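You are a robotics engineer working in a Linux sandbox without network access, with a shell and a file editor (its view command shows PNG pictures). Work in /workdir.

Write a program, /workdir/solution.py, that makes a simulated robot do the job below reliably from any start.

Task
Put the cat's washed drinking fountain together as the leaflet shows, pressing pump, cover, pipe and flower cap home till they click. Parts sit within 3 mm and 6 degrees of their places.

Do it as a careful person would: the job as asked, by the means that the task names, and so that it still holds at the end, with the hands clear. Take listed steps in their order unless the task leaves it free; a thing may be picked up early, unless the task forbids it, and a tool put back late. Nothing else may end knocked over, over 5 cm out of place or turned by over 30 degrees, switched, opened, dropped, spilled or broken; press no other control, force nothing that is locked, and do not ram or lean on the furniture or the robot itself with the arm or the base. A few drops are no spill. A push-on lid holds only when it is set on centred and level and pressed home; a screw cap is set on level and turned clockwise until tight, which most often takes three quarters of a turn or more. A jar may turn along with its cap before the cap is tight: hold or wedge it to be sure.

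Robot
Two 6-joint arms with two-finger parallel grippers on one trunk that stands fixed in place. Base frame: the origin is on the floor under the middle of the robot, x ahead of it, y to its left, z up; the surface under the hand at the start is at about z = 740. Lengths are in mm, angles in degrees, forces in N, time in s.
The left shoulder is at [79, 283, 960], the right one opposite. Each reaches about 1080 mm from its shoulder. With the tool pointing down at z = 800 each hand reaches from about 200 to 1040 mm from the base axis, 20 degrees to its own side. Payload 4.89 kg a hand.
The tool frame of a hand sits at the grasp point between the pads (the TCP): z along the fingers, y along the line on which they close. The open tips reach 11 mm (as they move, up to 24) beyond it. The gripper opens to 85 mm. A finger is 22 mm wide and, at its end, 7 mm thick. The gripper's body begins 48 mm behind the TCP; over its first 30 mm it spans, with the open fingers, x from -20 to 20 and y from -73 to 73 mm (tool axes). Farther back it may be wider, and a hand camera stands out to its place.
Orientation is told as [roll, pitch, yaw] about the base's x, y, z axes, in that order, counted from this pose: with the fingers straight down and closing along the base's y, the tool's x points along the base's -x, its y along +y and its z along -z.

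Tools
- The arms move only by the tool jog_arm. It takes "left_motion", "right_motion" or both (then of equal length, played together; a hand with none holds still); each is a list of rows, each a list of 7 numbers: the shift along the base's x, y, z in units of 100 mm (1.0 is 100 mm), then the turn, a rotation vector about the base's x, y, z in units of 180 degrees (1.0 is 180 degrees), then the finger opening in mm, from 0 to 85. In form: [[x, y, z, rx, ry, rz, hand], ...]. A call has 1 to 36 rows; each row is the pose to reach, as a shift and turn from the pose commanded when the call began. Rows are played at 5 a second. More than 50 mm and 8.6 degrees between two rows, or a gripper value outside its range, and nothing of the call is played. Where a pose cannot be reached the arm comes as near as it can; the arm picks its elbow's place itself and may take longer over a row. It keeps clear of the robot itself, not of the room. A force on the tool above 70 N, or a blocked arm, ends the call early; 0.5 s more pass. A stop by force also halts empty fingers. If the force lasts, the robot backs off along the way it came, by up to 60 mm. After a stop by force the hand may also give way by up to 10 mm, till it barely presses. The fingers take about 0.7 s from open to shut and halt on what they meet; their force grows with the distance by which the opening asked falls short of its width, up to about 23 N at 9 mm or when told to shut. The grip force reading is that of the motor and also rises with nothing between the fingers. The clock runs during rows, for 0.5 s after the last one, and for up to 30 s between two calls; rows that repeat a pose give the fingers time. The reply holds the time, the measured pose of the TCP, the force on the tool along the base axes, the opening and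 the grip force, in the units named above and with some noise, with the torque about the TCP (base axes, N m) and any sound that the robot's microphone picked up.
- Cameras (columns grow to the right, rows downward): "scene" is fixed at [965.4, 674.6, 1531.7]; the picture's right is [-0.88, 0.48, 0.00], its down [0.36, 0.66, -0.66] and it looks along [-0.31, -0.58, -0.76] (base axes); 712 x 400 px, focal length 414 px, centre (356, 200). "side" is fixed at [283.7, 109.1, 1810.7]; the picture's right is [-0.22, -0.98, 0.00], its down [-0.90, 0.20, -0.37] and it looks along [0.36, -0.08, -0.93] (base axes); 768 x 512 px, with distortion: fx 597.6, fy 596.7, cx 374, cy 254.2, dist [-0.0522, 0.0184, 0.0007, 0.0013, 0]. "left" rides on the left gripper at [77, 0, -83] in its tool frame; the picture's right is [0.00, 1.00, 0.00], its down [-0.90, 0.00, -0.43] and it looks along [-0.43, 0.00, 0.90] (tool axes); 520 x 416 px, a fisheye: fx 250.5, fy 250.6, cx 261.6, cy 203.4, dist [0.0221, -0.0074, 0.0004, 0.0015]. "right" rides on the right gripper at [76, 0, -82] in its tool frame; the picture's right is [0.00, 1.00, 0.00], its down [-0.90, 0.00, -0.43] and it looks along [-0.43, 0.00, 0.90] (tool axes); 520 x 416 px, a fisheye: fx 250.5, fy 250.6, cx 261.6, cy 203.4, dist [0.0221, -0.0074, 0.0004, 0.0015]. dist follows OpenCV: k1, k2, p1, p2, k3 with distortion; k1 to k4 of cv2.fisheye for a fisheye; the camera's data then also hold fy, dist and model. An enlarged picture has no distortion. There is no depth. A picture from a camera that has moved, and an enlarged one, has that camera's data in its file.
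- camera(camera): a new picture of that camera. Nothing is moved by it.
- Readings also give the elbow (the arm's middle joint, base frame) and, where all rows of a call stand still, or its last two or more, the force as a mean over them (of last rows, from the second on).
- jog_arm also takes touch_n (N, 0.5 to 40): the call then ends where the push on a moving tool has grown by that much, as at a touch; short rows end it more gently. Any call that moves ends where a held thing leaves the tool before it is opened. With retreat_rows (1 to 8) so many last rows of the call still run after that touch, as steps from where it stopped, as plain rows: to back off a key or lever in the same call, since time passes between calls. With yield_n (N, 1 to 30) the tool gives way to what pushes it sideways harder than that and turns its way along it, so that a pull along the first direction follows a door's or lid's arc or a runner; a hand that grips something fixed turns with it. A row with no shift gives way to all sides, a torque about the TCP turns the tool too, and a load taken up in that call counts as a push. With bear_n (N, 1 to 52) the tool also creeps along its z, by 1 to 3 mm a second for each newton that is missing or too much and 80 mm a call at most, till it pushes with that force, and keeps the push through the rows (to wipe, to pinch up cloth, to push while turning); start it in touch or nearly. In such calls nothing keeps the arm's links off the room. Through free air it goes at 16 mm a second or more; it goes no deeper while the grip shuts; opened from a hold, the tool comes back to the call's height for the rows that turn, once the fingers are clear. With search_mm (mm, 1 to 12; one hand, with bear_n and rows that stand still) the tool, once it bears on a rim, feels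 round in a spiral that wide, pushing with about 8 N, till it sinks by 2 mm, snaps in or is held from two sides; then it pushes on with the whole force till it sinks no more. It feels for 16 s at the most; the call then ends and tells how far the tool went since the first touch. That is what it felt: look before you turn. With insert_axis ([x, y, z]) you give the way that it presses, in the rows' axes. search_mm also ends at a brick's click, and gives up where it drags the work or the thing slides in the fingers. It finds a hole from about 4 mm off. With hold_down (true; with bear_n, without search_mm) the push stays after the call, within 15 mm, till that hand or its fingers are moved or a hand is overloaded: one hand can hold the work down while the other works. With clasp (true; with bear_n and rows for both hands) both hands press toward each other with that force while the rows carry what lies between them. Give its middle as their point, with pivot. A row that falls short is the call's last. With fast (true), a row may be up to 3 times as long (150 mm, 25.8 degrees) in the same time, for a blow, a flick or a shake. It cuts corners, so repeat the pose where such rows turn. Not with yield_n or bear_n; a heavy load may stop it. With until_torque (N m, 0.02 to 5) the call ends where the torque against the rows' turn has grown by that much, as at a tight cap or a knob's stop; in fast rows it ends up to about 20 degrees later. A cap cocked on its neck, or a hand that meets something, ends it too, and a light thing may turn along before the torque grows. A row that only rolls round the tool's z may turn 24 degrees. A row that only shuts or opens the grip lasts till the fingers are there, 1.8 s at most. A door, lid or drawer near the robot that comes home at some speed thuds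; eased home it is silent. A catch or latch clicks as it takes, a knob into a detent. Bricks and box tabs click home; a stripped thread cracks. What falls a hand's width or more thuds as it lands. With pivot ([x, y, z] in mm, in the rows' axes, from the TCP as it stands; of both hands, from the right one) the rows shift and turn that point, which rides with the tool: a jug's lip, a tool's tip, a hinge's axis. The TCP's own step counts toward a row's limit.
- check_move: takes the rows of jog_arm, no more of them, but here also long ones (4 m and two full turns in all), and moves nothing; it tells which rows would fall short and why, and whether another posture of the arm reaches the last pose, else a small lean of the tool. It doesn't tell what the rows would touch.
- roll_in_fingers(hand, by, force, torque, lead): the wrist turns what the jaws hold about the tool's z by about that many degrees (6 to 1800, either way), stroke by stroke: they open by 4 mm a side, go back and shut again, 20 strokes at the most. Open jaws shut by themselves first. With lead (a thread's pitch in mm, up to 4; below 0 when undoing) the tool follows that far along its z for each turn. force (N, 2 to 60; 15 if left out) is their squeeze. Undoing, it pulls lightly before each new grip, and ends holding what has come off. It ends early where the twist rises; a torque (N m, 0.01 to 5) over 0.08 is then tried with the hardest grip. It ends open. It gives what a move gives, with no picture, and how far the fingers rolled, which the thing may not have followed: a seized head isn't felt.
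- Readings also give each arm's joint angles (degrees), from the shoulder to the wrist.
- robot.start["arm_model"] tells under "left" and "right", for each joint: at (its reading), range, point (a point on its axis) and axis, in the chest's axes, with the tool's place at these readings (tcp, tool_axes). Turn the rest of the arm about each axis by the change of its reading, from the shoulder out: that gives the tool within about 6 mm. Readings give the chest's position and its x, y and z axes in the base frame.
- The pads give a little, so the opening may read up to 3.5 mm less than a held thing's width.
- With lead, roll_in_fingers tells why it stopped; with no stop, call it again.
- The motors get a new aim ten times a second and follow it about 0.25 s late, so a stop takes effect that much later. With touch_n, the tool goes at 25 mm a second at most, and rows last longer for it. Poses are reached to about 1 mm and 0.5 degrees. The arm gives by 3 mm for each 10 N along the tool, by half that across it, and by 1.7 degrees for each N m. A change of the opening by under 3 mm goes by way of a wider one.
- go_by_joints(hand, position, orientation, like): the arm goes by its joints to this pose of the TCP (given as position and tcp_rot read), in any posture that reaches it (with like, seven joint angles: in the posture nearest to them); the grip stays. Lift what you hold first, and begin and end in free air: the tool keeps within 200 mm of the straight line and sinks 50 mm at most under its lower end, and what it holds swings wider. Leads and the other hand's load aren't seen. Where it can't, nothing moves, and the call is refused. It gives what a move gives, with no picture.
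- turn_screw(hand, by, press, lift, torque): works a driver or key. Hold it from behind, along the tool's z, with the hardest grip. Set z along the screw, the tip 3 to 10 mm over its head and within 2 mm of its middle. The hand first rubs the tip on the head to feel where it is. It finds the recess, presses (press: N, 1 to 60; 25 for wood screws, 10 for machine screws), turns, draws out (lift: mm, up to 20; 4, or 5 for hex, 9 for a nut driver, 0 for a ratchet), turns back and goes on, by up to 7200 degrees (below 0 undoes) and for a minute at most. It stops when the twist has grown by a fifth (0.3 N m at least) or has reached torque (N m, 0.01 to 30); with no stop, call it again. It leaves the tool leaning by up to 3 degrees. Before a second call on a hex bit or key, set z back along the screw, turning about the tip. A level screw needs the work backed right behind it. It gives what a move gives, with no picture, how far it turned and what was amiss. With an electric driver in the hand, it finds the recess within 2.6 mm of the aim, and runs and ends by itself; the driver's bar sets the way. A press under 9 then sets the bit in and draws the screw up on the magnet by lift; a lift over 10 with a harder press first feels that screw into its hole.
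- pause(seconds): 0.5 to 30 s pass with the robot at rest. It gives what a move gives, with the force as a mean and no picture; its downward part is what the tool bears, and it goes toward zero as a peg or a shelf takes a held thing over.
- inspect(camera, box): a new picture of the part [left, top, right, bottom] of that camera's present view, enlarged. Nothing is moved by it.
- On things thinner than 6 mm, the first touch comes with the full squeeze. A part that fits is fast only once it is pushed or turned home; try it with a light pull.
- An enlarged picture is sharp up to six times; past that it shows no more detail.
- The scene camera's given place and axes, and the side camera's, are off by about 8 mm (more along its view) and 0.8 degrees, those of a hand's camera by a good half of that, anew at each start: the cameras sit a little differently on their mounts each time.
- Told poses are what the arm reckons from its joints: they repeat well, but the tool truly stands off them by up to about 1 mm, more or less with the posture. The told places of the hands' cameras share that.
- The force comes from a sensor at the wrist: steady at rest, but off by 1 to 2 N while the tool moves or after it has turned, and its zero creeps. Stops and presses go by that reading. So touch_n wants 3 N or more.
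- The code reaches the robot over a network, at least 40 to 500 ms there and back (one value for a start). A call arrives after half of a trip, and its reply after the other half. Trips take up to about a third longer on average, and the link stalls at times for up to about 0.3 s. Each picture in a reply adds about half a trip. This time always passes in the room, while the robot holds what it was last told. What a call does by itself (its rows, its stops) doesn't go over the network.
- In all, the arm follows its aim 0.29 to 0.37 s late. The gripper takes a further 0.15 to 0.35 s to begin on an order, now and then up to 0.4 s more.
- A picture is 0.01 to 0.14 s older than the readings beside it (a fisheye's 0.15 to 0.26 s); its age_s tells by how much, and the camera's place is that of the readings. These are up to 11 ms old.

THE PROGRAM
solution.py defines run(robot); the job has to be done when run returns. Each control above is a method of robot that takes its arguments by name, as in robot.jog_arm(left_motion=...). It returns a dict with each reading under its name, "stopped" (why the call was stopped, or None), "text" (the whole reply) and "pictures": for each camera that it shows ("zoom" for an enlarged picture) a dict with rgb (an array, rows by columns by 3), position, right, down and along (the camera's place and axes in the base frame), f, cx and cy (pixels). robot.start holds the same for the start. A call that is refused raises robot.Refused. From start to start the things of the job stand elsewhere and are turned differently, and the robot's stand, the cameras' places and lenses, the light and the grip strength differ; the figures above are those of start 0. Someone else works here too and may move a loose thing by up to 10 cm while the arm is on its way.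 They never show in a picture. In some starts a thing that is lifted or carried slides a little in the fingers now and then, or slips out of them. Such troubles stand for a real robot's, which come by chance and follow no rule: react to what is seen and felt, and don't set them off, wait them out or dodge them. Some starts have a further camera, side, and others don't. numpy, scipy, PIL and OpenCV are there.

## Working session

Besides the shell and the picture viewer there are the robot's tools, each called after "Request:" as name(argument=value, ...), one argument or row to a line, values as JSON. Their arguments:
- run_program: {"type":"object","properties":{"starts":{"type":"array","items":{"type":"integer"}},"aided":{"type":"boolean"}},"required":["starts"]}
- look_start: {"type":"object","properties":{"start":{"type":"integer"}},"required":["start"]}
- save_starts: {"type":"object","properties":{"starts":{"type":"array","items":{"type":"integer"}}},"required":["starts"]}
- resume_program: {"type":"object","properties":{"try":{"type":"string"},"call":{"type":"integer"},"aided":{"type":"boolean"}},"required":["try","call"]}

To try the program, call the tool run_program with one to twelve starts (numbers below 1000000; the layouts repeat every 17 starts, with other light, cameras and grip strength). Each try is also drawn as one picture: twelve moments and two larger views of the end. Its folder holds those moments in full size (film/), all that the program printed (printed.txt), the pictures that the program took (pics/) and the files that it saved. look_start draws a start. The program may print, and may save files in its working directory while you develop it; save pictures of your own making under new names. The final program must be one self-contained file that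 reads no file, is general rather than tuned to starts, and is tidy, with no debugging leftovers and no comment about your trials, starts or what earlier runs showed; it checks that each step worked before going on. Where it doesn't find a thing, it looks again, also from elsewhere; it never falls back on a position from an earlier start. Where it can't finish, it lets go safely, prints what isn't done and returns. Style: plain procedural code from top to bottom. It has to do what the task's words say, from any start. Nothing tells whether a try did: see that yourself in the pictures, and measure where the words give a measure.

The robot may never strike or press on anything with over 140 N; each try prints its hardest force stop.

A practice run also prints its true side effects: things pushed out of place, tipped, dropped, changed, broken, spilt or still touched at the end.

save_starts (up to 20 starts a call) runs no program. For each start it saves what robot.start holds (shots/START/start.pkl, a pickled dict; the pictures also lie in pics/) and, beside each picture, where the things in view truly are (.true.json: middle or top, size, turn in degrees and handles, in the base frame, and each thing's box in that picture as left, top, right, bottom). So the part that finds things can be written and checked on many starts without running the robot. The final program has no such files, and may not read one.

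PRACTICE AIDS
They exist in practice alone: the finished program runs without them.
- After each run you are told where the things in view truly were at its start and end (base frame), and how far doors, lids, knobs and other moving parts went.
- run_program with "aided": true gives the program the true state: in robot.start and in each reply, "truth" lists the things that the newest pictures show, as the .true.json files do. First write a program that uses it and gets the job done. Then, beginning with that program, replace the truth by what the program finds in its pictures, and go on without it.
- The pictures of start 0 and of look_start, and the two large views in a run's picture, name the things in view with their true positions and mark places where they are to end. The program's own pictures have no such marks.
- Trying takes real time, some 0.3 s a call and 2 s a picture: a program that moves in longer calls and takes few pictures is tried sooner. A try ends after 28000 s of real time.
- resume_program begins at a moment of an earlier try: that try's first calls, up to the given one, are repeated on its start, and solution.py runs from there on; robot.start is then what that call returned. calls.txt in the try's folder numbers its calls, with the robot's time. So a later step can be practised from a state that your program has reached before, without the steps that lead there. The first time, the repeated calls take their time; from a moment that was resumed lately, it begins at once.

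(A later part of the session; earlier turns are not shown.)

```bash
cd /workdir; cat src/7_work.py src/hooks.py tools/build.sh tools/exp.sh; ls tools exp runs; nproc
```

```text
# ---------------------------------------------------------------- taking bearings

# The part that it goes onto; heights of its foot over the board where the two meet and where it is home.
SEATS = {"motor": ("bowl", 9.8, 6), "impeller": ("motor", 32, 16), "cover": ("motor", 41, 28),
         "sleeve": ("cover", 44, 10), "pipe": ("cover", 55, 44), "tray": ("pipe", 128, 52), "pod": ("tray", 62, 55),
         "lid": ("pipe", 128, 66), "collar": ("pipe", 128, 92), "ring": ("pipe", 128, 106), "cap": ("pipe", 128, 121)}
CLICKING = ("motor", "cover", "pipe", "cap")
IN_FINGERS = (4, 1, 4, 2, 8, 5)


def built(job, kind):
    return next(pose for name, pose in job["built"] if name == kind)


def calibrate(job, hand, bowl):
    """Learns how a hand's camera sits on its mount, from four sides of the bowl; gives the bowl's pose."""
    arm, views = job["arms"][hand], []
    for angles in ((-80, 0, 0), (0, 0, 20), (0, -10, -20), (80, 0, 0)):
        travel(job, hand, vantage(arm, middle_of("bowl", bowl), 280, *angles))
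        view = look_at(job, hand, middle_of("bowl", bowl), 115)
        guesses = [shifted(bowl, rise * UP) for rise in (-8, -4, 0, 4, 8)]
        _, view["bowl"] = best_fit(view, "bowl", guesses, 35, (10, 10, 10, 1, 1, 1))
        bowl = frame(np.r_[view["bowl"][:2, 3], bowl[2, 3]])
        views.append(view)
    arm["correction"], bowl, quality = fit_mount(views, bowl)
    note('calibrated', hand, arm['correction'][:3, 3], turn_vector(arm['correction'][:3, :3]), bowl[:3, 3], quality)  #DBG
    arm["ready"] = True
    return bowl


def nearest_hand(job, point):
    return min(HANDS, key=lambda hand: np.linalg.norm(job["arms"][hand]["base"] - point))


def look_over(job, hand, point):
    """Four sharp views of the table round a point."""
    travel(job, hand, vantage(job["arms"][hand], point, 400))
    return [look_at(job, hand, point + job["board"][:3, :2] @ (x, y), 145) for x in (-80, 80) for y in (-90, 90)]


def take_bearings(job):
    views = [hand_view(job, name, picture) if name in HANDS else new_view(picture, told_camera(picture))
             for name, picture in job["robot"].start["pictures"].items()]
    bowl = frame(bowl_places(views)[0])
    first = nearest_hand(job, bowl[:3, 3])
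    views = []
    for hand in (first, HANDS[first == "left"]):
        bowl = calibrate(job, hand, bowl)
        if hand == first:
            travel(job, hand, vantage(job["arms"][hand], bowl[:3, 3] - [40, 0, 0], 430))
            job["board"] = fit_board([look_wide(job, hand)], bowl)[1]
        for x in (-320, 0, 320):
            point = carry(job["board"], [x, -20, 0])
            if hand == nearest_hand(job, point):
                views += look_over(job, hand, point)
        job["hand"] = hand
    job["board"] = refine_board(views, job["board"])
    x, y, _ = BOARD_SIZE / 2
    job["rim"] = carry(job["board"], trace([(x, y, 0), (-x, y, 0), (-x, -y, 0), (x, -y, 0), (x, y, 0)], 4.0)[:, :3])
    job["built"] = [("bowl", frame(bowl[:3, 3], job["board"][:3, :3]))]
    job["loose"] = find_parts(job["board"], views, ORDER, job["built"])
    for view in views: snapshot(view, job['loose'], 'survey')  #DBG


# ---------------------------------------------------------------- taking a part

def follow(tool, old, new):
    """Moves a tool pose along with a part, leaving the part's spin aside."""
    return shifted(turned_about(tool, old[:3, 3], swing(old[:3, 2], new[:3, 2])), new[:3, 3] - old[:3, 3])


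def look_at_loose(job, hand, kind, pose, others):
    """A close fit of a loose part near where it was seen, or None."""
    middle = middle_of(kind, pose)
    view = look_at(job, hand, middle, span_of(kind) + 18)
    guesses = [pose] + resting_poses(job["board"], kind, middle, tilt_of(pose) > 55)
    score, pose = best_fit(view, kind, guesses, 13, RESTING, others=others)
    if tilt_of(pose) < np.degrees(3.5 / SHAPES[kind]["radius"]):
        level = turned_about(pose, middle_of(kind, pose), swing(pose[:3, 2], UP))
        score, pose = snap(view, kind, level, (3, 3, 1.5, 0.1, 0.1, 5), others)
    note('loose', kind, round(score, 2), pose[:3, 3], round(tilt_of(pose), 1))  #DBG
    snapshot(view, [(kind, pose)], f'loose {kind} {score:.2f}')  #DBG
    return pose if score > 0.36 else None


def look_in_hand(job, hand, kind, held):
    """The pose of the held part in the tool frame, or None where it isn't there."""
    view = look_at(job, hand, middle_of(kind, tool_of(job, hand) @ held), span_of(kind) + 9)
    view.update(camera=inverse(view["tool"]) @ view["camera"], tool=np.eye(4))
    pads = np.array([0, 0, tip_reach(GRIPS[kind][0]) - 4])
    guesses = [shifted(turned_about(held, pads, [0, pitch, 0]), [0, 0, slide])
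               for pitch in (0, -5, 5, -11, 11, -18, 18) for slide in (0, -2.5, 2.5, 5)]
    score, seen = best_fit(view, kind, guesses, 7, IN_FINGERS)
    note('held', kind, round(score, 2), seen[:3, 3], 'moved', seen[:3, 3] - held[:3, 3], swing(held[:3, 2], seen[:3, 2]))  #DBG
    snapshot(view, [(kind, seen)], f'held {kind} {score:.2f}')  #DBG
    return seen if score > 0.3 else None


def holds(job, hand, kind):
    return -5 < job["reply"][hand + "_gripper_width"] - GRIPS[kind][0] < 3


def take(job, kind, pose, seats, loose):
    """Takes a loose part and lifts it; gives the plan, with the part's pose in the hand."""
    plan = plan_grip(job, kind, pose, seats, loose)
    hand, grasp = plan["hand"], plan["grasp"]
    note('plan', kind, hand, round(plan['cost'], 1), 'lean', yaw_and_lean(grasp), 'set', yaw_and_lean(plan['setting']), plan['opening'])  #DBG
    job["hand"], job["arms"][hand]["opening"] = hand, 85.0
    for stage in ("far", "near"):
        if stage == "far":
            travel(job, hand, hover_over(grasp))
        else:
            job["arms"][hand]["opening"] = min(plan["opening"], 85)
            move(job, hand, shifted(grasp, -(SHAPES[kind]["height"] - GRIPS[kind][1] + 22) * grasp[:3, 2]))
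        seen = look_at_loose(job, hand, kind, pose, loose + job["built"])
        grasp, pose = follow(grasp, pose, seen), seen
    way = grasp[:3, 2]
    distance = (grasp[:3, 3] - tool_of(job, hand)[:3, 3]) @ way - 8
    move(job, hand, shifted(grasp, -distance * way))
    if feel_along(job, hand, way, np.r_[np.arange(4, distance - 4, 4.5), distance + np.array([-3, -1, 0, 0])], 6):
        raise RuntimeError("touch on the way to the grip")
    plan["held"] = inverse(tool_of(job, hand)) @ pose
    width = set_fingers(job, hand, 0, 5)
    note('gripped', kind, width, job['reply'][hand + '_gripper_force'], 'miss', tool_of(job, hand)[:3, 3] - grasp[:3, 3])  #DBG
    here = tool_of(job, hand)
    move(job, hand, shifted(here, 20 * UP), pace=8)
    move(job, hand, raised(here))
    plan["held"] = look_in_hand(job, hand, kind, plan["held"])
    return plan


# ---------------------------------------------------------------- putting a part in

def seats_for(job, kind):
    """The poses in which the next part of a kind is at home."""
    base = shifted(built(job, "bowl"), SEATS[kind][2] * UP)
    places = [base]
    if kind == "pod":
        places = [shifted(base, built(job, "tray")[:3, :3] @ toward(angle) * POCKET_RADIUS) for angle in (90, 210, 330)]
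        places = [place for place in places if not overlaps([p for p in job["built"] if p[0] == "pod"], kind, place)]
    step = SHAPES[kind]["period"] if kind in ("tray", "collar", "ring") else 15
    return [place @ frame(axes=turn([0, 0, spin])) for place in places for spin in range(0, 360, step)]


def setting_for(tool, held, kind, seat):
    """The tool pose nearest to the given one that has the held part on the seat."""
    axes = (tool @ held)[:3, :3]
    axes = turn(swing(axes[:, 2], seat[:3, 2])) @ axes
    if kind in ("tray", "lid", "collar", "ring"):
        axes = axes @ turn([0, 0, wrap(heading(axes.T @ seat[:3, 0]), SHAPES[kind]["period"])])
    return frame(seat[:3, 3], axes) @ inverse(held)


def sighting_pose(job, hand, kind, held, setting):
    """A pose near the way down from which the camera sees past the held part to its mate."""
    arm, mate = job["arms"][hand], SEATS[kind][0]
    top = max(carry(pose, SHAPES[name]["skin"])[:, 2].max() for name, pose in job["built"] + job["loose"])
    above = shifted(setting, (top + 14 - (setting @ held)[2, 3]) * UP)
    options = []
    for distance, angle in ((d, a) for d in np.array([0.5, 1, 1.3]) * (SHAPES[kind]["radius"] + 28)
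                            for a in range(0, 360, 30)):
        tool = shifted(above, distance * toward(angle))
        if crowding(job, hand, tool, (GRIPS[kind][0],), NO_POINTS, NO_POINTS) + strain(arm, tool) < np.inf \
                and carry(inverse(job["board"]), tool[:3, 3])[1] + SHAPES[kind]["radius"] < 185:
            view = {"picture": arm["lens"], "camera": tool @ arm["mount"], "tool": tool, "opening": GRIPS[kind][0]}
            shares = [shown_edges(view, name, built(job, name), [(kind, tool @ held)], 3)[3] for name in (mate, "bowl")]
            options.append((min(shares[0], 0.95) + 0.5 * shares[1] - distance / 500, tool))
    return max(options, key=lambda option: option[0])[1]


def sight_fountain(job, hand, mate, in_hand):
    """Corrects the poses of the built parts from a picture; gives the view."""
    large = "lid" if any(kind == "lid" for kind, _ in job["built"]) else "bowl"
    view = look_at(job, hand, middle_of(large, built(job, large)) + 20 * UP, 105)

    def others(kind):
        return [part for part in job["built"] + job["loose"] + in_hand if part[0] != kind]

    score, pose = best_fit(view, large, [built(job, large)], 8, (3, 3, 1.5, 0.15, 0.15, 1), others=others(large))
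    shift = pose[:3, 3] - built(job, large)[:3, 3]
    note('sight', large, round(score, 2), shift, pose[:3, 3])  #DBG
    job["built"] = [(kind, shifted(place, shift)) for kind, place in job["built"]]
    if mate != large:
        score, pose = best_fit(view, mate, [built(job, mate)], 3, (1, 1, 0.15, 0.3, 0.3, 2), others=others(mate))
        note('mate', mate, round(score, 2), pose[:3, 3] - built(job, mate)[:3, 3], swing(UP, pose[:3, 2]))  #DBG
        job["built"] = [(kind, pose if kind == mate else place) for kind, place in job["built"]]
    snapshot(view, [(k, built(job, k)) for k in {large, mate}], f'sight {mate} {score:.2f}')  #DBG
    return view


def aim_for(job, kind, seat):
    """The seat, centred on the mate's mouth as it was last seen."""
    mate = SEATS[kind][0]
    if kind == "pod":
        mouth = min((carry(built(job, mate), toward(angle) * POCKET_RADIUS) for angle in (90, 210, 330)),
                    key=lambda point: np.linalg.norm(point - seat[:3, 3]))
    else:
        mouth = carry(built(job, mate), SHAPES[mate]["height"] * UP * (mate != "bowl"))
    return frame(np.r_[mouth[:2], built(job, "bowl")[2, 3] + SEATS[kind][2]], seat[:3, :3])


def put_in(job, kind, plan):
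    hand, held, seat = plan["hand"], plan["held"], plan["seat"]
    mate, entry, home = SEATS[kind]
    travel(job, hand, sighting_pose(job, hand, kind, held, setting_for(plan["setting"], held, kind, seat)))
    sight_fountain(job, hand, mate, [(kind, tool_of(job, hand) @ held)])
    seat = aim_for(job, kind, seat)
    depth = entry - home
    start = shifted(setting_for(tool_of(job, hand), held, kind, seat), (depth + 18) * UP)
    move(job, hand, shifted(start, max(tool_of(job, hand)[2, 3] - start[2, 3], 0) * UP), start)
    held = look_in_hand(job, hand, kind, held)
    settle(job, hand, shifted(setting_for(tool_of(job, hand), held, kind, seat), (depth + 3) * UP))

    def height():
        return (tool_of(job, hand) @ held)[2, 3] - seat[2, 3]

    note('above', kind, (tool_of(job, hand) @ held)[:3, 3] - seat[:3, 3])  #DBG
    steps = np.r_[np.arange(1, 7), np.arange(9, depth - 1, 4.5), np.arange(max(depth, 7), depth + 6)]
    met = feel_along(job, hand, -UP, steps, 5)
    note('down', kind, met, round(height(), 2), (tool_of(job, hand) @ held)[:2, 3] - seat[:2, 3])  #DBG
    if kind in CLICKING and not job["reply"].get("heard"):
        for force in (10, 20):
            feel_along(job, hand, -UP, np.arange(0.7, 12, 0.7), force)
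            note('press', kind, force, round(height(), 2))  #DBG
            if job["reply"].get("heard"):
                break
    set_fingers(job, hand, GRIPS[kind][0] + 9, 5)
    move(job, hand, raised(tool_of(job, hand)))
    set_fingers(job, hand, 85)
    view = look_at(job, hand, middle_of(kind, seat), span_of(kind) + 12)
    score, pose = best_fit(view, kind, [shifted(seat, z * UP) for z in (0, 3, 6)], 5, (1, 1, 3, 3, 3, 5), others=job["built"])
    note('placed', kind, round(score, 2), pose[:3, 3] - seat[:3, 3], round(tilt_of(pose), 1))  #DBG
    snapshot(view, [(kind, pose)], f'placed {kind} {score:.2f}')  #DBG
    job["built"].append((kind, seat))
    checkpoint(job, kind)  #DBG


def run(robot):
    job = {"robot": robot, "reply": robot.start, "arms": {hand: new_arm(robot.start, hand) for hand in HANDS}}
    if not restore(job):  #DBG
        take_bearings(job)
        checkpoint(job, 'survey')  #DBG
    for kind in ORDER[len(job["built"]) - 1:]:
        pose = next(pose for name, pose in job["loose"] if name == kind)
        job["loose"] = [part for part in job["loose"] if part[1] is not pose]
        put_in(job, kind, take(job, kind, pose, seats_for(job, kind), job["loose"]))
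    for hand in HANDS:
        park(job, hand)


# ---------------------------------------------------------------- practice hooks (not in the final program)
import pickle, time, traceback, os, base64
np.set_printoptions(precision=2, suppress=True, linewidth=200)
_LOG = open('log.txt', 'w'); _STATE = {'t': 0, 'calls': 0, 'shots': [], 'truth': None}
_RESUME = None


def note(*a):
    if a[0] == 'cand': return
    print(f"[{_STATE['calls']} {_STATE['t']:.0f}s]", *[np.round(x, 2) if isinstance(x, float) else x for x in a], file=_LOG, flush=True)


def snapshot(view, items, text):
    im = view['picture']['rgb'][:, :, ::-1].copy()
    for kind, pose in items:
        for u in shown_edges(view, kind, pose, every=3)[1]:
            cv2.circle(im, (int((u[0] - .5) * 16), int((u[1] - .5) * 16)), 14, (0, 0, 255), -1, cv2.LINE_AA, 4)
    text = f"{_STATE['calls']} {text}"
    cv2.putText(im, text, (4, 26), 0, 0.9, (0, 0, 0), 5); cv2.putText(im, text, (4, 26), 0, 0.9, (0, 255, 255), 2)
    n = len(_STATE['shots']); _STATE['shots'].append(text)
    cv2.imwrite(f"s{n:03d}_{text.split()[1]}.jpg", im, [1, 88])
    p = dict(view['picture']); p['rgb'] = cv2.imencode('.png', p['rgb'])[1]
    pickle.dump(({**{k: view.get(k) for k in ('camera', 'tool', 'opening', 'aim')}, 'picture': p}, items, text), open(f"s{n:03d}.pkl", 'wb'))


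def checkpoint(job, name):
    keep = {k: v for k, v in job.items() if k not in ('robot', 'reply')}
    keep['arms'] = {h: {k: v for k, v in a.items() if k in ('correction', 'ready', 'opening')} for h, a in job['arms'].items()}
    pickle.dump(keep, open(f"ck_{_STATE['calls']}_{name}.pkl", 'wb'))
    note('checkpoint', name)
    if _STATE['truth']:
        B = [t for t in _STATE['truth'] if 'bowl' in t['name']]
        for t in _STATE['truth']:
            if name in t['name'] or (name == 'survey' and 'bowl' in t['name']): note('  truth', t['name'], t['centre'], t['foot_top_z'], 'tilt', t['tilt'], 'yaw', t['yaw'], 'bowl', B and B[0]['centre'])


def restore(job):
    if _RESUME is None: return False
    keep = pickle.loads(base64.b64decode(_RESUME))
    for h, a in keep.pop('arms').items(): job['arms'][h].update(a)
    job.update(keep)
    return True


class _Spy:
    def __init__(self, robot):
        self._r = robot; self.start = robot.start; self.Refused = robot.Refused
        if _RESUME: self.start = dict(robot.start, pictures={h: robot.camera(camera=h)['pictures'][h] for h in HANDS})
    def __getattr__(self, name):
        def call(**kw):
            _STATE['calls'] += 1
            r = getattr(self._r, name)(**kw)
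            _STATE['t'] = r.get('time', _STATE['t'])
            if r.get('truth'): _STATE['truth'] = r['truth']
            extra = {k: v for k, v in kw.items() if not k.endswith('_motion')}
            odd = {k: v for k, v in r.items() if not k.startswith(('left', 'right', 'chest', 'stopped in')) and k not in ('time', 'text', 'pictures', 'truth', 'arm_model') and v}
            if odd.get('stopped'): odd['stopped'] = odd['stopped'][:70]
            if name == 'jog_arm' and (extra or odd):
                h = 'left' if 'left_motion' in kw else 'right'
                note('   jog', extra, 'F', r[h + '_force'], 'w', r[h + '_gripper_width'], 'z', r[h + '_position'][2], odd)
            return r
        return call


_run = run
def run(robot):
    t0 = time.process_time()
    try:
        _run(_Spy(robot))
    except Exception:
        note(traceback.format_exc()); print(traceback.format_exc()[-120:])
    print('sim', _STATE['t'], 'cpu', round(time.process_time() - t0), 'calls', _STATE['calls'])
#!/bin/bash
# build.sh [final | path/to/checkpoint.pkl]
cd /workdir
if [ "$1" = final ]; then python tools/final.py; exit; fi
cat src/[1-9]_*.py src/hooks.py > solution.py
if [ -n "$1" ]; then echo "_RESUME = '$(base64 -w0 $1)'" >> solution.py; fi
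python -c "import ast;ast.parse(open('/workdir/solution.py').read())"
#!/bin/bash
# exp.sh experiment.py checkpoint.pkl : library + a scratch run()
cd /workdir
cat src/[1-9]_*.py $1 src/hooks.py > solution.py
if [ -n "$2" ]; then echo "_RESUME = '$(base64 -w0 $2)'" >> solution.py; fi
python -c "import ast;ast.parse(open('/workdir/solution.py').read())"
exp:
e1.py
e2.py
e3.py
e4.py
e5.py
e6.py

runs:
002_start0
003_start0
004_start2
005_start0
005_start11
005_start13
005_start7
006_start0
006_start15
007_start0
008_start0
008_start15
009_start15
010_start15
011_start15
012_start15
013_start15
014_start15
015_start15
016_start15
017_start15
018_start15
019_start15
020_start15
021_start15
022_start15
023_start15
024_start15
025_start15
026_start15
027_start15
028_start15

tools:
build.sh
core.py
exp.sh
lab.py
mont.py
show1.py
t1.py
t10.py
t11.py
t12.py
t13.py
t14.py
t15.py
t2.py
t3.py
t4.py
t5.py
t6.py
t7.py
t8.py
t9.py
2
```

```bash
cd /workdir; cat runs/008_start0/log.txt | cut -c1-230 | head -230
```

```text
[9 18s] calibrated right [ -1.92  -1.79 -11.07] [ 0.   -0.04  0.03] [683.49 -55.   751.93] 0.63
[30 49s] calibrated left [-1.11 -2.8   7.88] [ 0.27  0.26 -0.06] [683.74 -56.49 753.55] 0.6
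[35 52s] found lid 0.72 [ 540. -202.  766.] 0
[35 52s] found tray 0.66 [858.  93. 764.] 0
[35 52s] found ring 0.85 [ 399. -277.  760.] 1
[35 52s] found collar 0.83 [914. 278. 757.] 17
[35 52s] found cap 0.77 [618. 129. 760.] 0
[35 52s] found pipe 0.77 [ 397. -119.  794.] 0
[35 52s] found pod 0.71 [ 325. -158.  760.] 1
[35 52s] found sleeve 0.65 [439. -43. 767.] 1
[35 52s] found pod 0.65 [840. 390. 748.] 1
[35 52s] found pod 0.62 [677. 251. 756.] 20
[35 52s] found cover 0.58 [536. 101. 763.] 35
[35 52s] found motor 0.57 [712. 161. 767.] 1
[35 52s] found impeller 0.41 [651. 183. 767.] 3
[35 52s] checkpoint survey
[35 52s]   truth fountain bowl [684.0, -55.0, 788.0] [752.0, 824.0] tilt 0 yaw -135.0 bowl [684.0, -55.0, 788.0]
[35 52s] plan motor left 8.8 lean (np.float64(-15.001418849969571), array([-0.95,  0.26,  0.  ])) set (np.float64(-30.141491361715744), array([-0.,  0.,  0.])) 53.9
[37 73s] loose motor 0.83 [711.6  160.72 753.37] 0.0
[39 75s] loose motor 0.84 [712.05 160.83 752.86] 0.0
[41 80s]    jog {'touch_n': 6} F [0.0, -0.3, -0.1] w 54.4 z 783.3 {}
[42 82s] gripped motor 39.7 23.1 miss [ 0.37 -0.33  0.1 ]
[45 86s] held motor 0.86 [ 0.57 -0.49 30.98] moved [ 0.2  -0.64  0.55] [-0.03 -0.11 -0.  ]
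[47 89s] sight bowl 0.52 [0.3  0.34 0.02] [684.03 -56.15 753.58]
[49 92s] held motor 0.85 [ 0.52 -0.56 31.05] moved [-0.05 -0.06  0.07] [ 0.05 -0.01  0.  ]
[50 94s] settle [0.04 0.05 0.  ] [-0.23 -0.02  0.  ]
[50 94s] above motor [-0.05  0.08  6.57]
[51 97s]    jog {'touch_n': 5} F [-1.6, -1.7, 2.4] w 39.7 z 789.7 {'heard': 'snap'}
[51 97s] down motor False -0.93 [-0.56 -0.35]
[55 104s] placed motor 0.88 [-0.65  0.09  0.04] 0.2
[55 104s] checkpoint motor
[55 104s]   truth pump motor [684.0, -54.0, 771.0] [758.0, 784.0] tilt 0 yaw -98.0 bowl [684.0, -54.0, 788.0]
[55 104s] plan impeller left 17.6 lean (np.float64(-3.7520222389129065), array([-0.1, -2.8,  0. ])) set (np.float64(-30.141491361715726), array([-0.,  0.,  0.])) 35.9
[57 107s] loose impeller 0.69 [650.18 182.17 755.2 ] 0.0
[59 109s] loose impeller 0.64 [649.71 182.26 755.19] 0.0
[61 114s]    jog {'touch_n': 6} F [0.2, -0.2, 0.1] w 35.5 z 797.4 {}
[62 116s] gripped impeller 22.1 23.0 miss [-0.23 -0.07 -0.32]
[65 120s] held impeller 0.59 [-1.19 -0.22 44.12] moved [-1.05 -0.34  1.91] [-0.71  1.82 -0.  ]
[67 123s] sight bowl 0.56 [-0.32 -0.19 -0.21] [683.71 -56.34 753.36]
[67 123s] mate motor 0.69 [-0.32  0.25 -0.07] [ 0.11  0.26 -0.  ]
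[69 125s] held impeller 0.61 [-0.8  -0.18 43.39] moved [ 0.4   0.04 -0.74] [ 0.1  -0.36  0.  ]
[70 128s] settle [-0.52 -0.16 -0.  ] [-0.04 -0.07 -0.  ]
[71 130s] settle [0.78 0.34 0.  ] [-0.04 -0.07 -0.  ]
[72 132s] settle [-0.32 -0.56  0.  ] [-0.04 -0.07 -0.  ]
[72 132s] above impeller [ 0.26  0.59 18.59]
[73 134s]    jog {'touch_n': 5} F [0.1, -0.5, -1.0] w 22.1 z 825.8 {'stopped': 'stopped in row 8 (left hand): the force on the tool changed by as much'}
[73 134s] down impeller True 13.1 [-0.18  0.13]
[77 140s] placed impeller 0.7 [-0.28 -0.42 -0.16] 0.4
[77 140s] checkpoint impeller
[77 140s]   truth pump impeller [684.0, -55.0, 779.0] [766.0, 792.0] tilt 0 yaw 52.0 bowl [684.0, -54.0, 788.0]
[77 140s] plan cover left 21.9 lean (np.float64(-29.814615537662426), array([-24.64, -24.8 ,   0.  ])) set (np.float64(-30.160295653741333), array([-0.,  0.,  0.])) 53.7
[79 144s] loose cover 0.8 [540.42  96.47 753.58] 35.0
[81 147s] loose cover 0.77 [541.44  95.39 752.39] 34.7
[83 152s]    jog {'touch_n': 6} F [-0.2, -0.3, -0.2] w 54.1 z 773.9 {}
[84 154s] gripped cover 39.7 22.4 miss [0.01 0.36 0.61]
[87 158s] held cover 0.74 [ 1.11 -0.48 26.  ] moved [ 0.95 -0.18 -0.2 ] [ 0.01 -0.58 -0.  ]
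[89 161s] sight bowl 0.53 [-0.1   0.08 -0.06] [683.62 -56.26 753.3 ]
[89 161s] mate motor 0.52 [-0.29  0.26 -0.03] [ 0.24  0.45 -0.  ]
[91 164s] held cover 0.81 [ 1.05 -0.53 26.01] moved [-0.06 -0.05  0.01] [ 0.02 -0.15 -0.  ]
[92 166s] settle [-0.16  0.52 -0.  ] [ 0.02 -0.04  0.  ]
[93 168s] settle [-0.16  0.02  0.  ] [ 0.02 -0.04  0.  ]
[93 168s] above cover [ 0.14 -0.02 15.9 ]
[94 172s]    jog {'touch_n': 5} F [0.2, -0.4, 1.1] w 39.7 z 807.5 {'stopped': 'stopped in row 13 (left hand): the force on the tool changed by as muc', 'heard': 'snap'}
[94 172s] down cover True 0.2 [-0.16  0.18]
[98 178s] placed cover 0.86 [0.02 0.32 1.2 ] 0.1
[98 178s] checkpoint cover
[98 178s]   truth pump cover [684.0, -54.0, 794.0] [780.0, 807.0] tilt 0 yaw 144.0 bowl [684.0, -54.0, 788.0]
[98 178s] plan sleeve left 0.4 lean (np.float64(-45.00020654764993), array([-0.53,  0.11,  0.  ])) set (np.float64(-30.141491361715737), array([-0.,  0.,  0.])) 72.7
[100 181s] loose sleeve 0.88 [439.77 -43.79 753.81] 0.0
[102 184s] loose sleeve 0.83 [439.97 -44.24 752.74] 0.0
[104 189s]    jog {'touch_n': 6} F [-0.3, 0.1, -0.8] w 73.3 z 782.0 {}
[105 191s] gripped sleeve 58.9 22.0 miss [0.15 0.12 0.4 ]
[108 195s] held sleeve 0.82 [ 0.71 -0.47 29.51] moved [ 0.75 -0.24  0.25] [ 0.27 -0.18 -0.  ]
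[110 198s] sight bowl 0.52 [0.2  0.43 0.38] [683.82 -55.83 753.68]
[110 198s] mate cover 0.59 [ 0.48 -0.37  0.03] [ 0.1   0.05 -0.  ]
[112 201s] held sleeve 0.84 [ 0.71 -0.51 29.51] moved [ 0.   -0.04 -0.  ] [0.01 0.01 0.  ]
[113 203s] settle [0.07 0.   0.  ] [0.12 0.05 0.  ]
[113 203s] above sleeve [-0.05 -0.07 36.91]
[114 206s]    jog {'touch_n': 5} F [-0.1, 0.1, -0.9] w 58.9 z 824.2 {'stopped': 'stopped in row 8 (left hand): the force on the tool changed by as much'}
[114 206s] down sleeve True 31.01 [ 0.45 -0.27]
[118 211s] placed sleeve 0.82 [ 0.22 -0.21 -0.2 ] 0.1
[118 211s] checkpoint sleeve
[118 211s]   truth foam sleeve [684.0, -54.0, 777.0] [762.0, 792.0] tilt 0 yaw -85.0 bowl [684.0, -54.0, 788.0]
[118 211s] plan pipe left 0.2 lean (np.float64(-45.00056463671265), array([ 0.09, -0.04,  0.  ])) set (np.float64(-30.141491361715737), array([-0.,  0.,  0.])) 32
[120 215s] loose pipe 0.7 [ 397.77 -120.17  753.42] 0.1
[122 217s] loose pipe 0.72 [ 397.55 -120.29  753.01] 0.1
[124 222s]    jog {'touch_n': 6} F [-0.2, -0.1, 0.3] w 32.3 z 829.2 {}
[125 224s] gripped pipe 17.3 22.5 miss [0.09 0.1  0.09]
[128 228s] held pipe 0.59 [ 0.09 -0.33 76.53] moved [0.2  0.23 0.34] [-0.46 -0.66 -0.  ]
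[130 231s] sight bowl 0.61 [ 0.05  0.01 -0.12] [683.87 -55.81 753.56]
[130 231s] mate cover 0.64 [-0.01 -0.01 -0.02] [ 0.05  0.06 -0.  ]
[132 234s] held pipe 0.53 [ 0.17 -0.41 76.34] moved [ 0.07 -0.08 -0.19] [ 0.02 -0.09  0.  ]
[133 236s] settle [ 0.01  0.32 -0.  ] [ 0.17 -0.08 -0.  ]
[133 236s] above pipe [-0.12 -0.54 14.32]
[134 239s]    jog {'touch_n': 5} F [0.1, 0.3, -0.5] w 17.3 z 882.9 {'stopped': 'stopped in row 9 (left hand): the force on the tool changed by as much'}
[134 239s] down pipe True 9.02 [-0.12 -0.44]
[135 243s]    jog {'touch_n': 10} F [-0.9, 0.6, 7.0] w 17.3 z 873.9 {'heard': 'snap, pop'}
[135 243s] press pipe 10 0.01
[139 249s] placed pipe 0.62 [ 0.14 -0.28 -0.34] 0.2
[139 249s] checkpoint pipe
[139 249s]   truth riser pipe [684.0, -54.0, 838.0] [796.0, 880.0] tilt 0 yaw -120.0 bowl [684.0, -54.0, 788.0]
[139 249s] plan tray left 14.9 lean (np.float64(-6.616039993190436), array([-0.08, -0.08,  0.  ])) set (np.float64(-60.14149136171576), array([-0.,  0.,  0.])) 41.9
[141 252s] loose tray 0.75 [858.27  92.59 753.75] 0.0
[143 255s] loose tray 0.67 [858.62  92.84 753.38] 0.0
[145 259s]    jog {'touch_n': 6} F [-0.4, -0.4, 0.0] w 42.2 z 786.7 {}
[146 262s] gripped tray 28.2 22.8 miss [-0.41  0.06 -0.41]
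[149 265s] held tray 0.66 [-0.03 -0.42 33.8 ] moved [ 0.19 -0.25  0.48] [-0.14 -0.08  0.  ]
[151 269s] sight bowl 0.57 [ 0.02 -0.59 -0.34] [683.89 -56.41 753.22]
[151 269s] mate pipe 0.69 [-0.04 -0.06  0.05] [ 0.11 -0.13  0.  ]
[153 272s] held tray 0.71 [-0.07 -0.35 33.86] moved [-0.04  0.07  0.06] [ 0.17 -0.02 -0.  ]
[154 274s] settle [-0.27  0.11  0.  ] [-0.06 -0.06  0.07]
[154 274s] above tray [ 0.24 -0.08 80.93]
[155 281s]    jog {'touch_n': 5} F [-0.2, 0.2, -0.4] w 28.2 z 838.7 {'stopped': 'stopped in row 28 (left hand): the force on the tool changed by as muc'}
[155 281s] down tray True 1.63 [ 0.39 -0.55]
[159 287s] placed tray 0.29 [-0.96  2.39  7.72] 1.6
[159 287s] checkpoint tray
[159 287s]   truth filter tray [685.0, -55.0, 813.0] [804.0, 823.0] tilt 0 yaw 105.0 bowl [684.0, -54.0, 788.0]
[159 287s] plan pod left 17.1 lean (np.float64(-60.00027265228836), array([ 0.52, -1.08,  0.  ])) set (np.float64(-30.141491361715737), array([-0.,  0.,  0.])) 59.8
[161 291s] loose pod 0.58 [ 324.79 -158.44  754.08] 0.0
[163 294s] loose pod 0.69 [ 325.05 -158.65  753.21] 0.0
[165 298s]    jog {'touch_n': 6} F [0.0, 0.1, 0.4] w 60.2 z 781.1 {}
[166 300s] gripped pod 46.1 22.8 miss [-0.33 -0.07  0.15]
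[169 304s] held pod 0.7 [ 0.41 -0.5  28.59] moved [ 0.62 -0.46  0.7 ] [-0.11  0.03  0.  ]
[171 308s] sight bowl 0.65 [-0.15  0.48 -0.01] [683.74 -55.92 753.2 ]
[171 308s] mate tray 0.55 [ 1.11 -0.95  0.55] [ 0.82 -0.53  0.  ]
[173 311s] held pod 0.53 [ 0.38 -0.55 28.64] moved [-0.04 -0.05  0.05] [ 0.11 -0.03 -0.  ]
[174 313s] settle [-0.3   0.15 -0.  ] [-0.07  0.1   0.  ]
[174 313s] above pod [ 0.35 -0.11 10.26]
[175 316s]    jog {'touch_n': 5} F [-0.6, 0.0, 0.3] w 46.1 z 836.5 {'stopped': 'stopped in row 12 (left hand): the force on the tool changed by as muc'}
[175 316s] down pod True 1.66 [ 0.25 -0.21]
[179 322s] placed pod 0.6 [ 0.45 -0.07  2.02] 0.5
[179 322s] checkpoint pod
[179 322s]   truth carbon filter pod [677.0, 252.0, 755.0] [739.0, 770.0] tilt 20 yaw 39.0 bowl [684.0, -54.0, 788.0]
[179 322s]   truth carbon filter pod [839.0, 392.0, 747.0] [740.0, 755.0] tilt 0 yaw -130.0 bowl [684.0, -54.0, 788.0]
[179 322s]   truth carbon filter pod [718.0, -88.0, 814.0] [807.0, 822.0] tilt 0 yaw 173.0 bowl [684.0, -54.0, 788.0]
[179 322s] plan pod left 25.0 lean (np.float64(29.999030539480078), array([ 4.72, -8.15,  0.  ])) set (np.float64(-15.141491361715735), array([-2.09, -7.72,  0.  ])) 59.8
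[181 327s] loose pod 0.55 [839.62 390.1  741.91] 0.0
[183 330s] loose pod 0.73 [840.1  390.18 741.48] 0.1
[185 334s]    jog {'touch_n': 6} F [0.2, 0.1, -0.4] w 60.5 z 770.8 {}
[186 337s] gripped pod 46.1 22.6 miss [0.75 0.4  0.16]
[189 340s] held pod 0.7 [ 4.4  -0.51 29.76] moved [-0.31 -0.59  0.81] [ 0.22 -0.05 -0.03]
[191 345s] sight bowl 0.7 [-0.14  0.14  0.42] [683.61 -55.78 753.62]
[191 345s] mate tray 0.56 [-0.05 -0.11  0.37] [ 0.75 -0.33  0.  ]
[193 348s] held pod 0.77 [ 4.4  -0.5  29.78] moved [-0.    0.01  0.02] [-0.07 -0.02  0.01]
[194 350s] settle [0.41 0.19 0.  ] [-0.23 -0.03  0.  ]
[195 352s] settle [ 0.11 -0.21  0.  ] [-0.2   0.07  0.  ]
[195 352s] above pod [-0.07  0.32  9.67]
[196 356s]    jog {'touch_n': 5} F [0.1, -0.2, 0.8] w 46.1 z 838.1 {'stopped': 'stopped in row 12 (left hand): the force on the tool changed by as muc'}
[196 356s] down pod True 1.38 [0.35 0.11]
[200 361s] placed pod 0.67 [0.13 0.11 1.74] 0.3
[200 361s] checkpoint pod
[200 361s]   truth carbon filter pod [677.0, 252.0, 755.0] [739.0, 770.0] tilt 20 yaw 39.0 bowl [684.0, -54.0, 788.0]
[200 361s]   truth carbon filter pod [641.0, -67.0, 814.0] [807.0, 822.0] tilt 0 yaw -175.0 bowl [684.0, -54.0, 788.0]
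[200 361s]   truth carbon filter pod [718.0, -88.0, 814.0] [807.0, 822.0] tilt 0 yaw 173.0 bowl [684.0, -54.0, 788.0]
[200 361s] plan pod left 31.9 lean (np.float64(-46.52729621265956), array([-2.94, -2.79,  0.  ])) set (np.float64(73.77300688390328), array([-15.36,   4.47,   0.  ])) 59.8
[202 367s] loose pod 0.57 [679.97 248.77 750.24] 26.2
[204 369s] loose pod 0.68 [679.28 248.82 748.34] 20.2
[206 374s]    jog {'touch_n': 6} F [-0.2, -0.1, -0.3] w 60.5 z 776.9 {}
[207 376s] gripped pod 45.4 22.7 miss [ 0.48 -0.07 -0.1 ]
[210 380s] held pod 0.64 [-6.67 -0.36 29.25] moved [ 0.36 -0.19  0.07] [-0.47 -0.08 -0.13]
[212 385s] sight bowl 0.72 [-0.07  0.24 -0.67] [683.53 -55.54 752.95]
[212 385s] mate tray 0.32 [-3.82 -1.02  0.04] [ 0.36 -0.45  0.  ]
[214 388s] held pod 0.65 [-6.63 -0.3  29.21] moved [ 0.03  0.06 -0.04] [0.04 0.17 0.01]
[215 391s] settle [ 0.26  0.29 -0.  ] [-0.13 -0.03  0.07]
[215 391s] above pod [-0.28 -0.22 10.13]
[216 393s]    jog {'touch_n': 5} F [-0.4, 0.1, 0.5] w 45.4 z 842.4 {'stopped': 'stopped in row 8 (left hand): the force on the tool changed by as much'}
[216 393s] down pod True 6.53 [-0.28 -0.02]
[220 399s] placed pod 0.66 [-1.52 -0.12  5.14] 7.3
[220 399s] checkpoint pod
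[220 399s]   truth carbon filter pod [694.0, -12.0, 817.0] [806.0, 829.0] tilt 8 yaw 158.0 bowl [684.0, -54.0, 788.0]
[220 399s]   truth carbon filter pod [641.0, -67.0, 814.0] [807.0, 822.0] tilt 0 yaw -175.0 bowl [684.0, -54.0, 788.0]
[220 399s]   truth carbon filter pod [718.0, -88.0, 814.0] [807.0, 822.0] tilt 0 yaw 173.0 bowl [684.0, -54.0, 788.0]
[220 399s] plan lid left 4.1 lean (np.float64(-45.010417094289195), array([-0.04,  0.05,  0.  ])) set (np.float64(-30.141491361715737), array([-0.,  0.,  0.])) 43.9
[222 405s] loose lid 0.83 [ 540.38 -203.35  754.02] 0.0
[224 407s] loose lid 0.69 [ 540.56 -203.6   753.55] 0.0
[226 412s]    jog {'touch_n': 6} F [0.3, 0.1, 0.1] w 44.5 z 788.6 {}
[227 414s] gripped lid 28.8 22.5 miss [0.35 0.5  0.59]
[230 418s] held lid 0.64 [ 0.63 -0.37 35.43] moved [0.74 0.02 0.37] [ 0.01 -0.1   0.  ]
[232 422s] sight bowl 0.59 [-0.04 -0.01  0.11] [683.49 -55.55 753.06]
[232 422s] mate pipe 0.41 [ 0.79 -0.35 -0.01] [ 0.01 -0.15  0.  ]
[234 425s] held lid 0.6 [ 0.57 -0.35 35.44] moved [-0.05  0.02  0.01] [-0.03  0.05 -0.  ]
[235 427s] settle [ 0.04 -0.1   0.  ] [ 0.1   0.23 -0.44]
[235 427s] above lid [ 0.1   0.03 63.81]
[236 433s]    jog {'touch_n': 5} F [-0.2, 0.6, 0.2] w 28.8 z 856.9 {'stopped': 'stopped in row 24 (left hand): the force on the tool changed by as muc'}
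[236 433s] down lid True 1.41 [ 0.43 -0.61]
[240 439s] placed lid 0.85 [ 0.4  -0.23  1.88] 1.5
[240 439s] checkpoint lid
[240 439s]   truth fountain lid [685.0, -55.0, 833.0] [817.0, 849.0] tilt 2 yaw -119.0 bowl [684.0, -54.0, 788.0]
[240 439s] plan collar left 22.8 lean (np.float64(16.517361741929424), array([-7.84, -3.39,  0.  ])) set (np.float64(-64.17240721091997), array([-14.4 ,  -6.97,   0.  ])) 40
[242 443s] loose collar 0.84 [911.36 276.35 753.05] 17.4
[244 446s] loose collar 0.83 [911.45 276.88 752.71] 17.2
[246 450s]    jog {'touch_n': 6} F [-0.2, -0.1, 0.2] w 40.3 z 782.4 {}
[247 452s] gripped collar 25.9 22.6 miss [-0.15  0.26 -0.32]
[250 456s] held collar 0.75 [ 6.21 -0.46 29.67] moved [-0.23 -0.54 -0.26] [ 0.09 -0.06 -0.03]
[252 460s] sight lid 0.63 [1.3  0.12 1.86] [685.4  -55.86 821.91]
[252 460s] mate pipe 0.51 [-0.64  0.28 -0.06] [ 0.01 -0.2   0.  ]
[254 463s] held collar 0.79 [ 6.73 -0.55 29.08] moved [ 0.52 -0.09 -0.59] [ 0.37  0.36 -0.1 ]
[255 466s] settle [ 0.2  -0.17 -0.  ] [-0.09 -0.16  0.33]
[255 466s] above collar [-0.29  0.21 38.28]
[256 468s]    jog {'touch_n': 5} F [-0.3, 0.1, 0.1] w 25.9 z 909.5 {'stopped': 'stopped in row 9 (left hand): the force on the tool changed by as much'}
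[256 468s] down collar True 31.78 [ 0.01 -0.59]
[260 474s] placed collar 0.69 [-0.25 -1.2  -0.34] 1.5
[260 474s] checkpoint collar
[260 474s]   truth leaf collar [692.0, -57.0, 853.0] [845.0, 861.0] tilt 2 yaw -15.0 bowl [684.0, -54.0, 788.0]
[260 474s] plan ring left 9.8 lean (np.float64(-53.836003795613415), array([-0.19, -0.64,  0.  ])) set (np.float64(-30.141491361715776), array([-0.,  0.,  0.])) 40
[262 478s] loose ring 0.64 [ 398.22 -278.09  755.32] 0.0
[264 480s] loose ring 0.63 [ 398.52 -277.9   754.32] 0.1
[266 485s]    jog {'touch_n': 6} F [0.0, 0.0, -0.2] w 40.3 z 781.8 {}
[267 487s] gripped ring 25.9 22.8 miss [-0.01 -0.44 -0.5 ]
[270 490s] held ring 0.62 [ 0.47 -0.39 28.64] moved [ 0.11 -0.6   1.17] [ 0.06 -0.54 -0.  ]
[272 494s] sight lid 0.62 [-0.64 -0.06 -0.17] [684.76 -55.92 821.74]
[272 494s] mate pipe 0.45 [-0.07 -0.84 -0.07] [-0.09 -0.21  0.  ]
[274 497s] held ring 0.67 [ 0.12 -0.49 28.97] moved [-0.35 -0.1   0.33] [-0.08 -0.06 -0.  ]
[275 500s] settle [ 0.15 -0.04  0.  ] [-0.11  0.03 -0.2 ]
[275 500s] above ring [-0.13  0.1  23.89]
[276 503s]    jog {'touch_n': 5} F [-0.1, 0.4, 2.3] w 25.9 z 890.1 {}
[276 503s] down ring False -0.61 [ 0.19 -0.16]
[280 509s] placed ring 0.46 [ 0.62  0.52 -0.63] 1.5
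[280 509s] checkpoint ring
[280 509s]   truth petal ring [685.0, -54.0, 867.0] [859.0, 875.0] tilt 2 yaw -75.0 bowl [684.0, -54.0, 788.0]
[280 509s] plan cap left 13.5 lean (np.float64(-14.999911987596388), array([ 0.03, -0.15,  0.  ])) set (np.float64(-30.141491361715744), array([-0.,  0.,  0.])) 39.9
[282 513s] loose cap 0.89 [618.1  128.64 753.89] 0.0
[284 515s] loose cap 0.9 [618.05 128.61 753.33] 0.0
[286 520s]    jog {'touch_n': 6} F [-0.2, -0.2, -0.4] w 39.7 z 780.0 {}
[287 522s] gripped cap 25.6 23.3 miss [ 0.05 -0.02  0.19]
[290 526s] held cap 0.9 [-0.08 -0.37 26.46] moved [-0.12 -0.53 -0.21] [-0.54 -0.1   0.  ]
[292 529s] sight lid 0.63 [0.07 0.11 0.1 ] [684.83 -55.82 821.84]
[292 529s] mate pipe 0.46 [-0.43  0.02 -0.05] [-0.06 -0.09  0.  ]
[294 531s] held cap 0.81 [-0.06 -0.37 26.42] moved [ 0.02 -0.01 -0.04] [ 0.01  0.01 -0.  ]
[295 534s] settle [-0.33  0.14  0.  ] [-0.15 -0.02  0.  ]
```

```bash
cd /workdir; cat tools/t14.py tools/core.py tools/mont.py; cat exp/e5.py; ls runs/008_start0 | head -50
```

```text
from core import *
# offline planner test on all layouts, from the truth
def truth_job(s):
    st=pickle.load(open(f'/workdir/shots/{s}/start.pkl','rb')); T=truth_of(s)
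    b=[t for t in T if t['kind']=='board'][0]; board=frame(np.r_[b['centre'][:2],752],turn([0,0,b['yaw']]))
    job={'arms':{h:dict(new_arm(st,h),ready=True) for h in HANDS},'board':board,'hand':'right'}
    x,y,_=BOARD_SIZE/2
    job['rim']=carry(board, trace([(x, y, 0), (-x, y, 0), (-x, -y, 0), (x, -y, 0), (x, y, 0)], 4.0)[:, :3])
    bowl=[t for t in T if t['kind']=='bowl'][0]; job['built']=[('bowl',frame(np.r_[bowl['centre'][:2],752],board[:3,:3]))]
    job['loose']=[]
    for t in T:
        k=t['kind']
        if k in('board','bowl','leaflet'): continue
        c=np.array(t['centre']); bb=beyond_board(board,c); ax=int(bb.argmax()); out=board[:3,ax]*np.sign(carry(inverse(board),c)[ax])
        R=turn(t['tilt']*np.cross(UP,out))@turn([0,0,t['yaw']])
        p=c-R[:,2]*SHAPES[k]['height']/2
        if t['tilt']: p[2]=740-(SHAPES[k]['edges'][:,:3]@R[2]).min()+(0 if k!='collar' else 0)
        else: p[2]=t['foot_top_z'][0]
        if k=='collar' and t['tilt']: p[2]=c[2]-6
        job['loose'].append((k,frame(p,R)))
    return job
if __name__=='__main__':
  for s in map(int,sys.argv[1].split(',')):
    job=truth_job(s); t0=time.time(); out=[]
    for kind in ORDER:
        pose=next(p for n,p in job['loose'] if n==kind); job['loose']=[q for q in job['loose'] if q[1] is not pose]
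        seats=seats_for(job,kind); plan=plan_grip(job,kind,pose,seats,job['loose'])
        if plan is None: out.append(f'{kind}:NONE'); job['built'].append((kind,seats[0])); continue
        job['hand']=plan['hand']; held=inverse(plan['grasp'])@pose
        sp=sighting_pose(job,plan['hand'],kind,held,plan['setting'])
        out.append(f"{kind}:{plan['hand'][0]}{plan['cost']:.0f} l{angle_between(-plan['grasp'][:3,2],UP):.0f} p{angle_between(-plan['setting'][:3,2],UP):.0f}")
        job['built'].append((kind,plan['seat']))
    print(s,f'{time.time()-t0:.0f}s',' | '.join(out),flush=True)
import glob,sys,pickle,json,time
sys.path.insert(0,'/workdir/tools'); from mont import mont
for _f in sorted(glob.glob('/workdir/src/[1-9]_*.py')): exec(compile(open(_f).read(),_f,'exec'))
np.set_printoptions(precision=2,suppress=True,linewidth=170)
def overlay(view,items,sc=1,im=None,text=''):
    im=view['picture']['rgb'][:,:,::-1].copy()
    if sc!=1: im=cv2.resize(im,None,fx=sc,fy=sc,interpolation=cv2.INTER_CUBIC)
    for kind,pose in items:
        for u in shown_edges(view,kind,pose,every=2)[1]: cv2.circle(im,(int((u[0]*sc-.5)*16),int((u[1]*sc-.5)*16)),12,(0,0,255),-1,cv2.LINE_AA,4)
    cv2.putText(im,text,(4,18),0,0.55,(0,0,0),3); cv2.putText(im,text,(4,18),0,0.55,(0,255,255),1)
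    return im
NAMES={'pump motor':'motor','pump impeller':'impeller','pump cover':'cover','foam sleeve':'sleeve','riser pipe':'pipe','filter tray':'tray','carbon filter pod':'pod','fountain lid':'lid','leaf collar':'collar','petal ring':'ring','flower cap':'cap','fountain bowl':'bowl','fountain parts board':'board','cat fountain leaflet':'leaflet'}
def truth_of(s):
    T={}
    for g in glob.glob(f'/workdir/shots/{s%17}/pics/*.true.json'):
        for t in json.load(open(g))['things']: T[(t['name'],tuple(t['centre']))]=dict(t,kind=NAMES.get(t['name'],t['name']))
    return list(T.values())
VERB=[False]
def note(*a):
    if VERB[0] or a[0] not in ('cand',): print(*a)
def snapshot(*a): pass
def load_shot(f):
    v,items,text=pickle.load(open(f,'rb')); p=dict(v['picture']); p['rgb']=cv2.imdecode(p['rgb'],1)
    return dict(new_view(p,v['camera'],v['tool'],v['opening']),aim=v['aim']),items,text
import sys, cv2, numpy as np
def mont(files, out, cols, scale=1.0):
    ims=[cv2.imread(f) if isinstance(f,str) else f for f in files]
    ims=[i for i in ims if i is not None]
    h=max(i.shape[0] for i in ims); w=max(i.shape[1] for i in ims)
    rows=(len(ims)+cols-1)//cols
    M=np.zeros((rows*h,cols*w,3),np.uint8)
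    for k,i in enumerate(ims):
        r,c=divmod(k,cols); M[r*h:r*h+i.shape[0],c*w:c*w+i.shape[1]]=i
    if scale!=1: M=cv2.resize(M,None,fx=scale,fy=scale,interpolation=cv2.INTER_AREA if scale<1 else cv2.INTER_CUBIC)
    cv2.imwrite(out,M)
if __name__=='__main__':
    mont(sys.argv[4:],sys.argv[1],int(sys.argv[2]),float(sys.argv[3]))

def run(robot):
    job = {"robot": robot, "reply": robot.start, "arms": {hand: new_arm(robot.start, hand) for hand in HANDS}}
    restore(job); hand = 'left'; held, seat = job['x']
    a = job['arms'][hand]; az = posture(a, a['aim'])[0]; R = turn([0, 0, az])
    for n, yaw in enumerate([0, 90, 45, -60, -90, 20, 70, -30] * 3):
        goal = frame(seat[:3, 3] + (15.55 + 24.3 + 0.1 * (n % 7)) * UP, tool_axes(az + yaw))
        move(job, hand, shifted(goal, 20 * UP), goal)
        zero = np.array(jog(job, hand, [a['aim']] * 3)['left_force']); out = []; f = np.zeros(3)
        for i in range(25):
            step = np.clip((11 - f[2]) / 3.3, 1.1, 2.5)
            r = jog(job, hand, [shifted(a['aim'], -step * UP)] * 3)
            f = (r['left_force'] - zero) @ R
            if f[2] > 2: out.append('%.1f/%.1f/%.0f' % tuple(f))
            if r.get('heard') or f[2] > 11.5: break
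        r2 = jog(job, hand, [shifted(a['aim'], z * UP) for z in (49, 49)])
        print(yaw, *out, r.get('heard') or '', r2.get('heard') or '')
        if 'pop' in str(r.get('heard')) + str(r2.get('heard')): break
calls.txt
ck_118_sleeve.pkl
ck_139_pipe.pkl
ck_159_tray.pkl
ck_179_pod.pkl
ck_200_pod.pkl
ck_220_pod.pkl
ck_240_lid.pkl
ck_260_collar.pkl
ck_280_ring.pkl
ck_301_cap.pkl
ck_35_survey.pkl
ck_55_motor.pkl
ck_77_impeller.pkl
ck_98_cover.pkl
film
film.png
log.txt
pics
printed.txt
s000.pkl
s000_survey.jpg
s001.pkl
s001_survey.jpg
s002.pkl
s002_survey.jpg
s003.pkl
s003_survey.jpg
s004.pkl
s004_survey.jpg
s005.pkl
s005_survey.jpg
s006.pkl
s006_survey.jpg
s007.pkl
s007_survey.jpg
s008.pkl
s008_survey.jpg
s009.pkl
s009_survey.jpg
s010.pkl
s010_survey.jpg
s011.pkl
s011_survey.jpg
s012.pkl
s012_loose.jpg
s013.pkl
s013_loose.jpg
s014.pkl
s014_held.jpg
```

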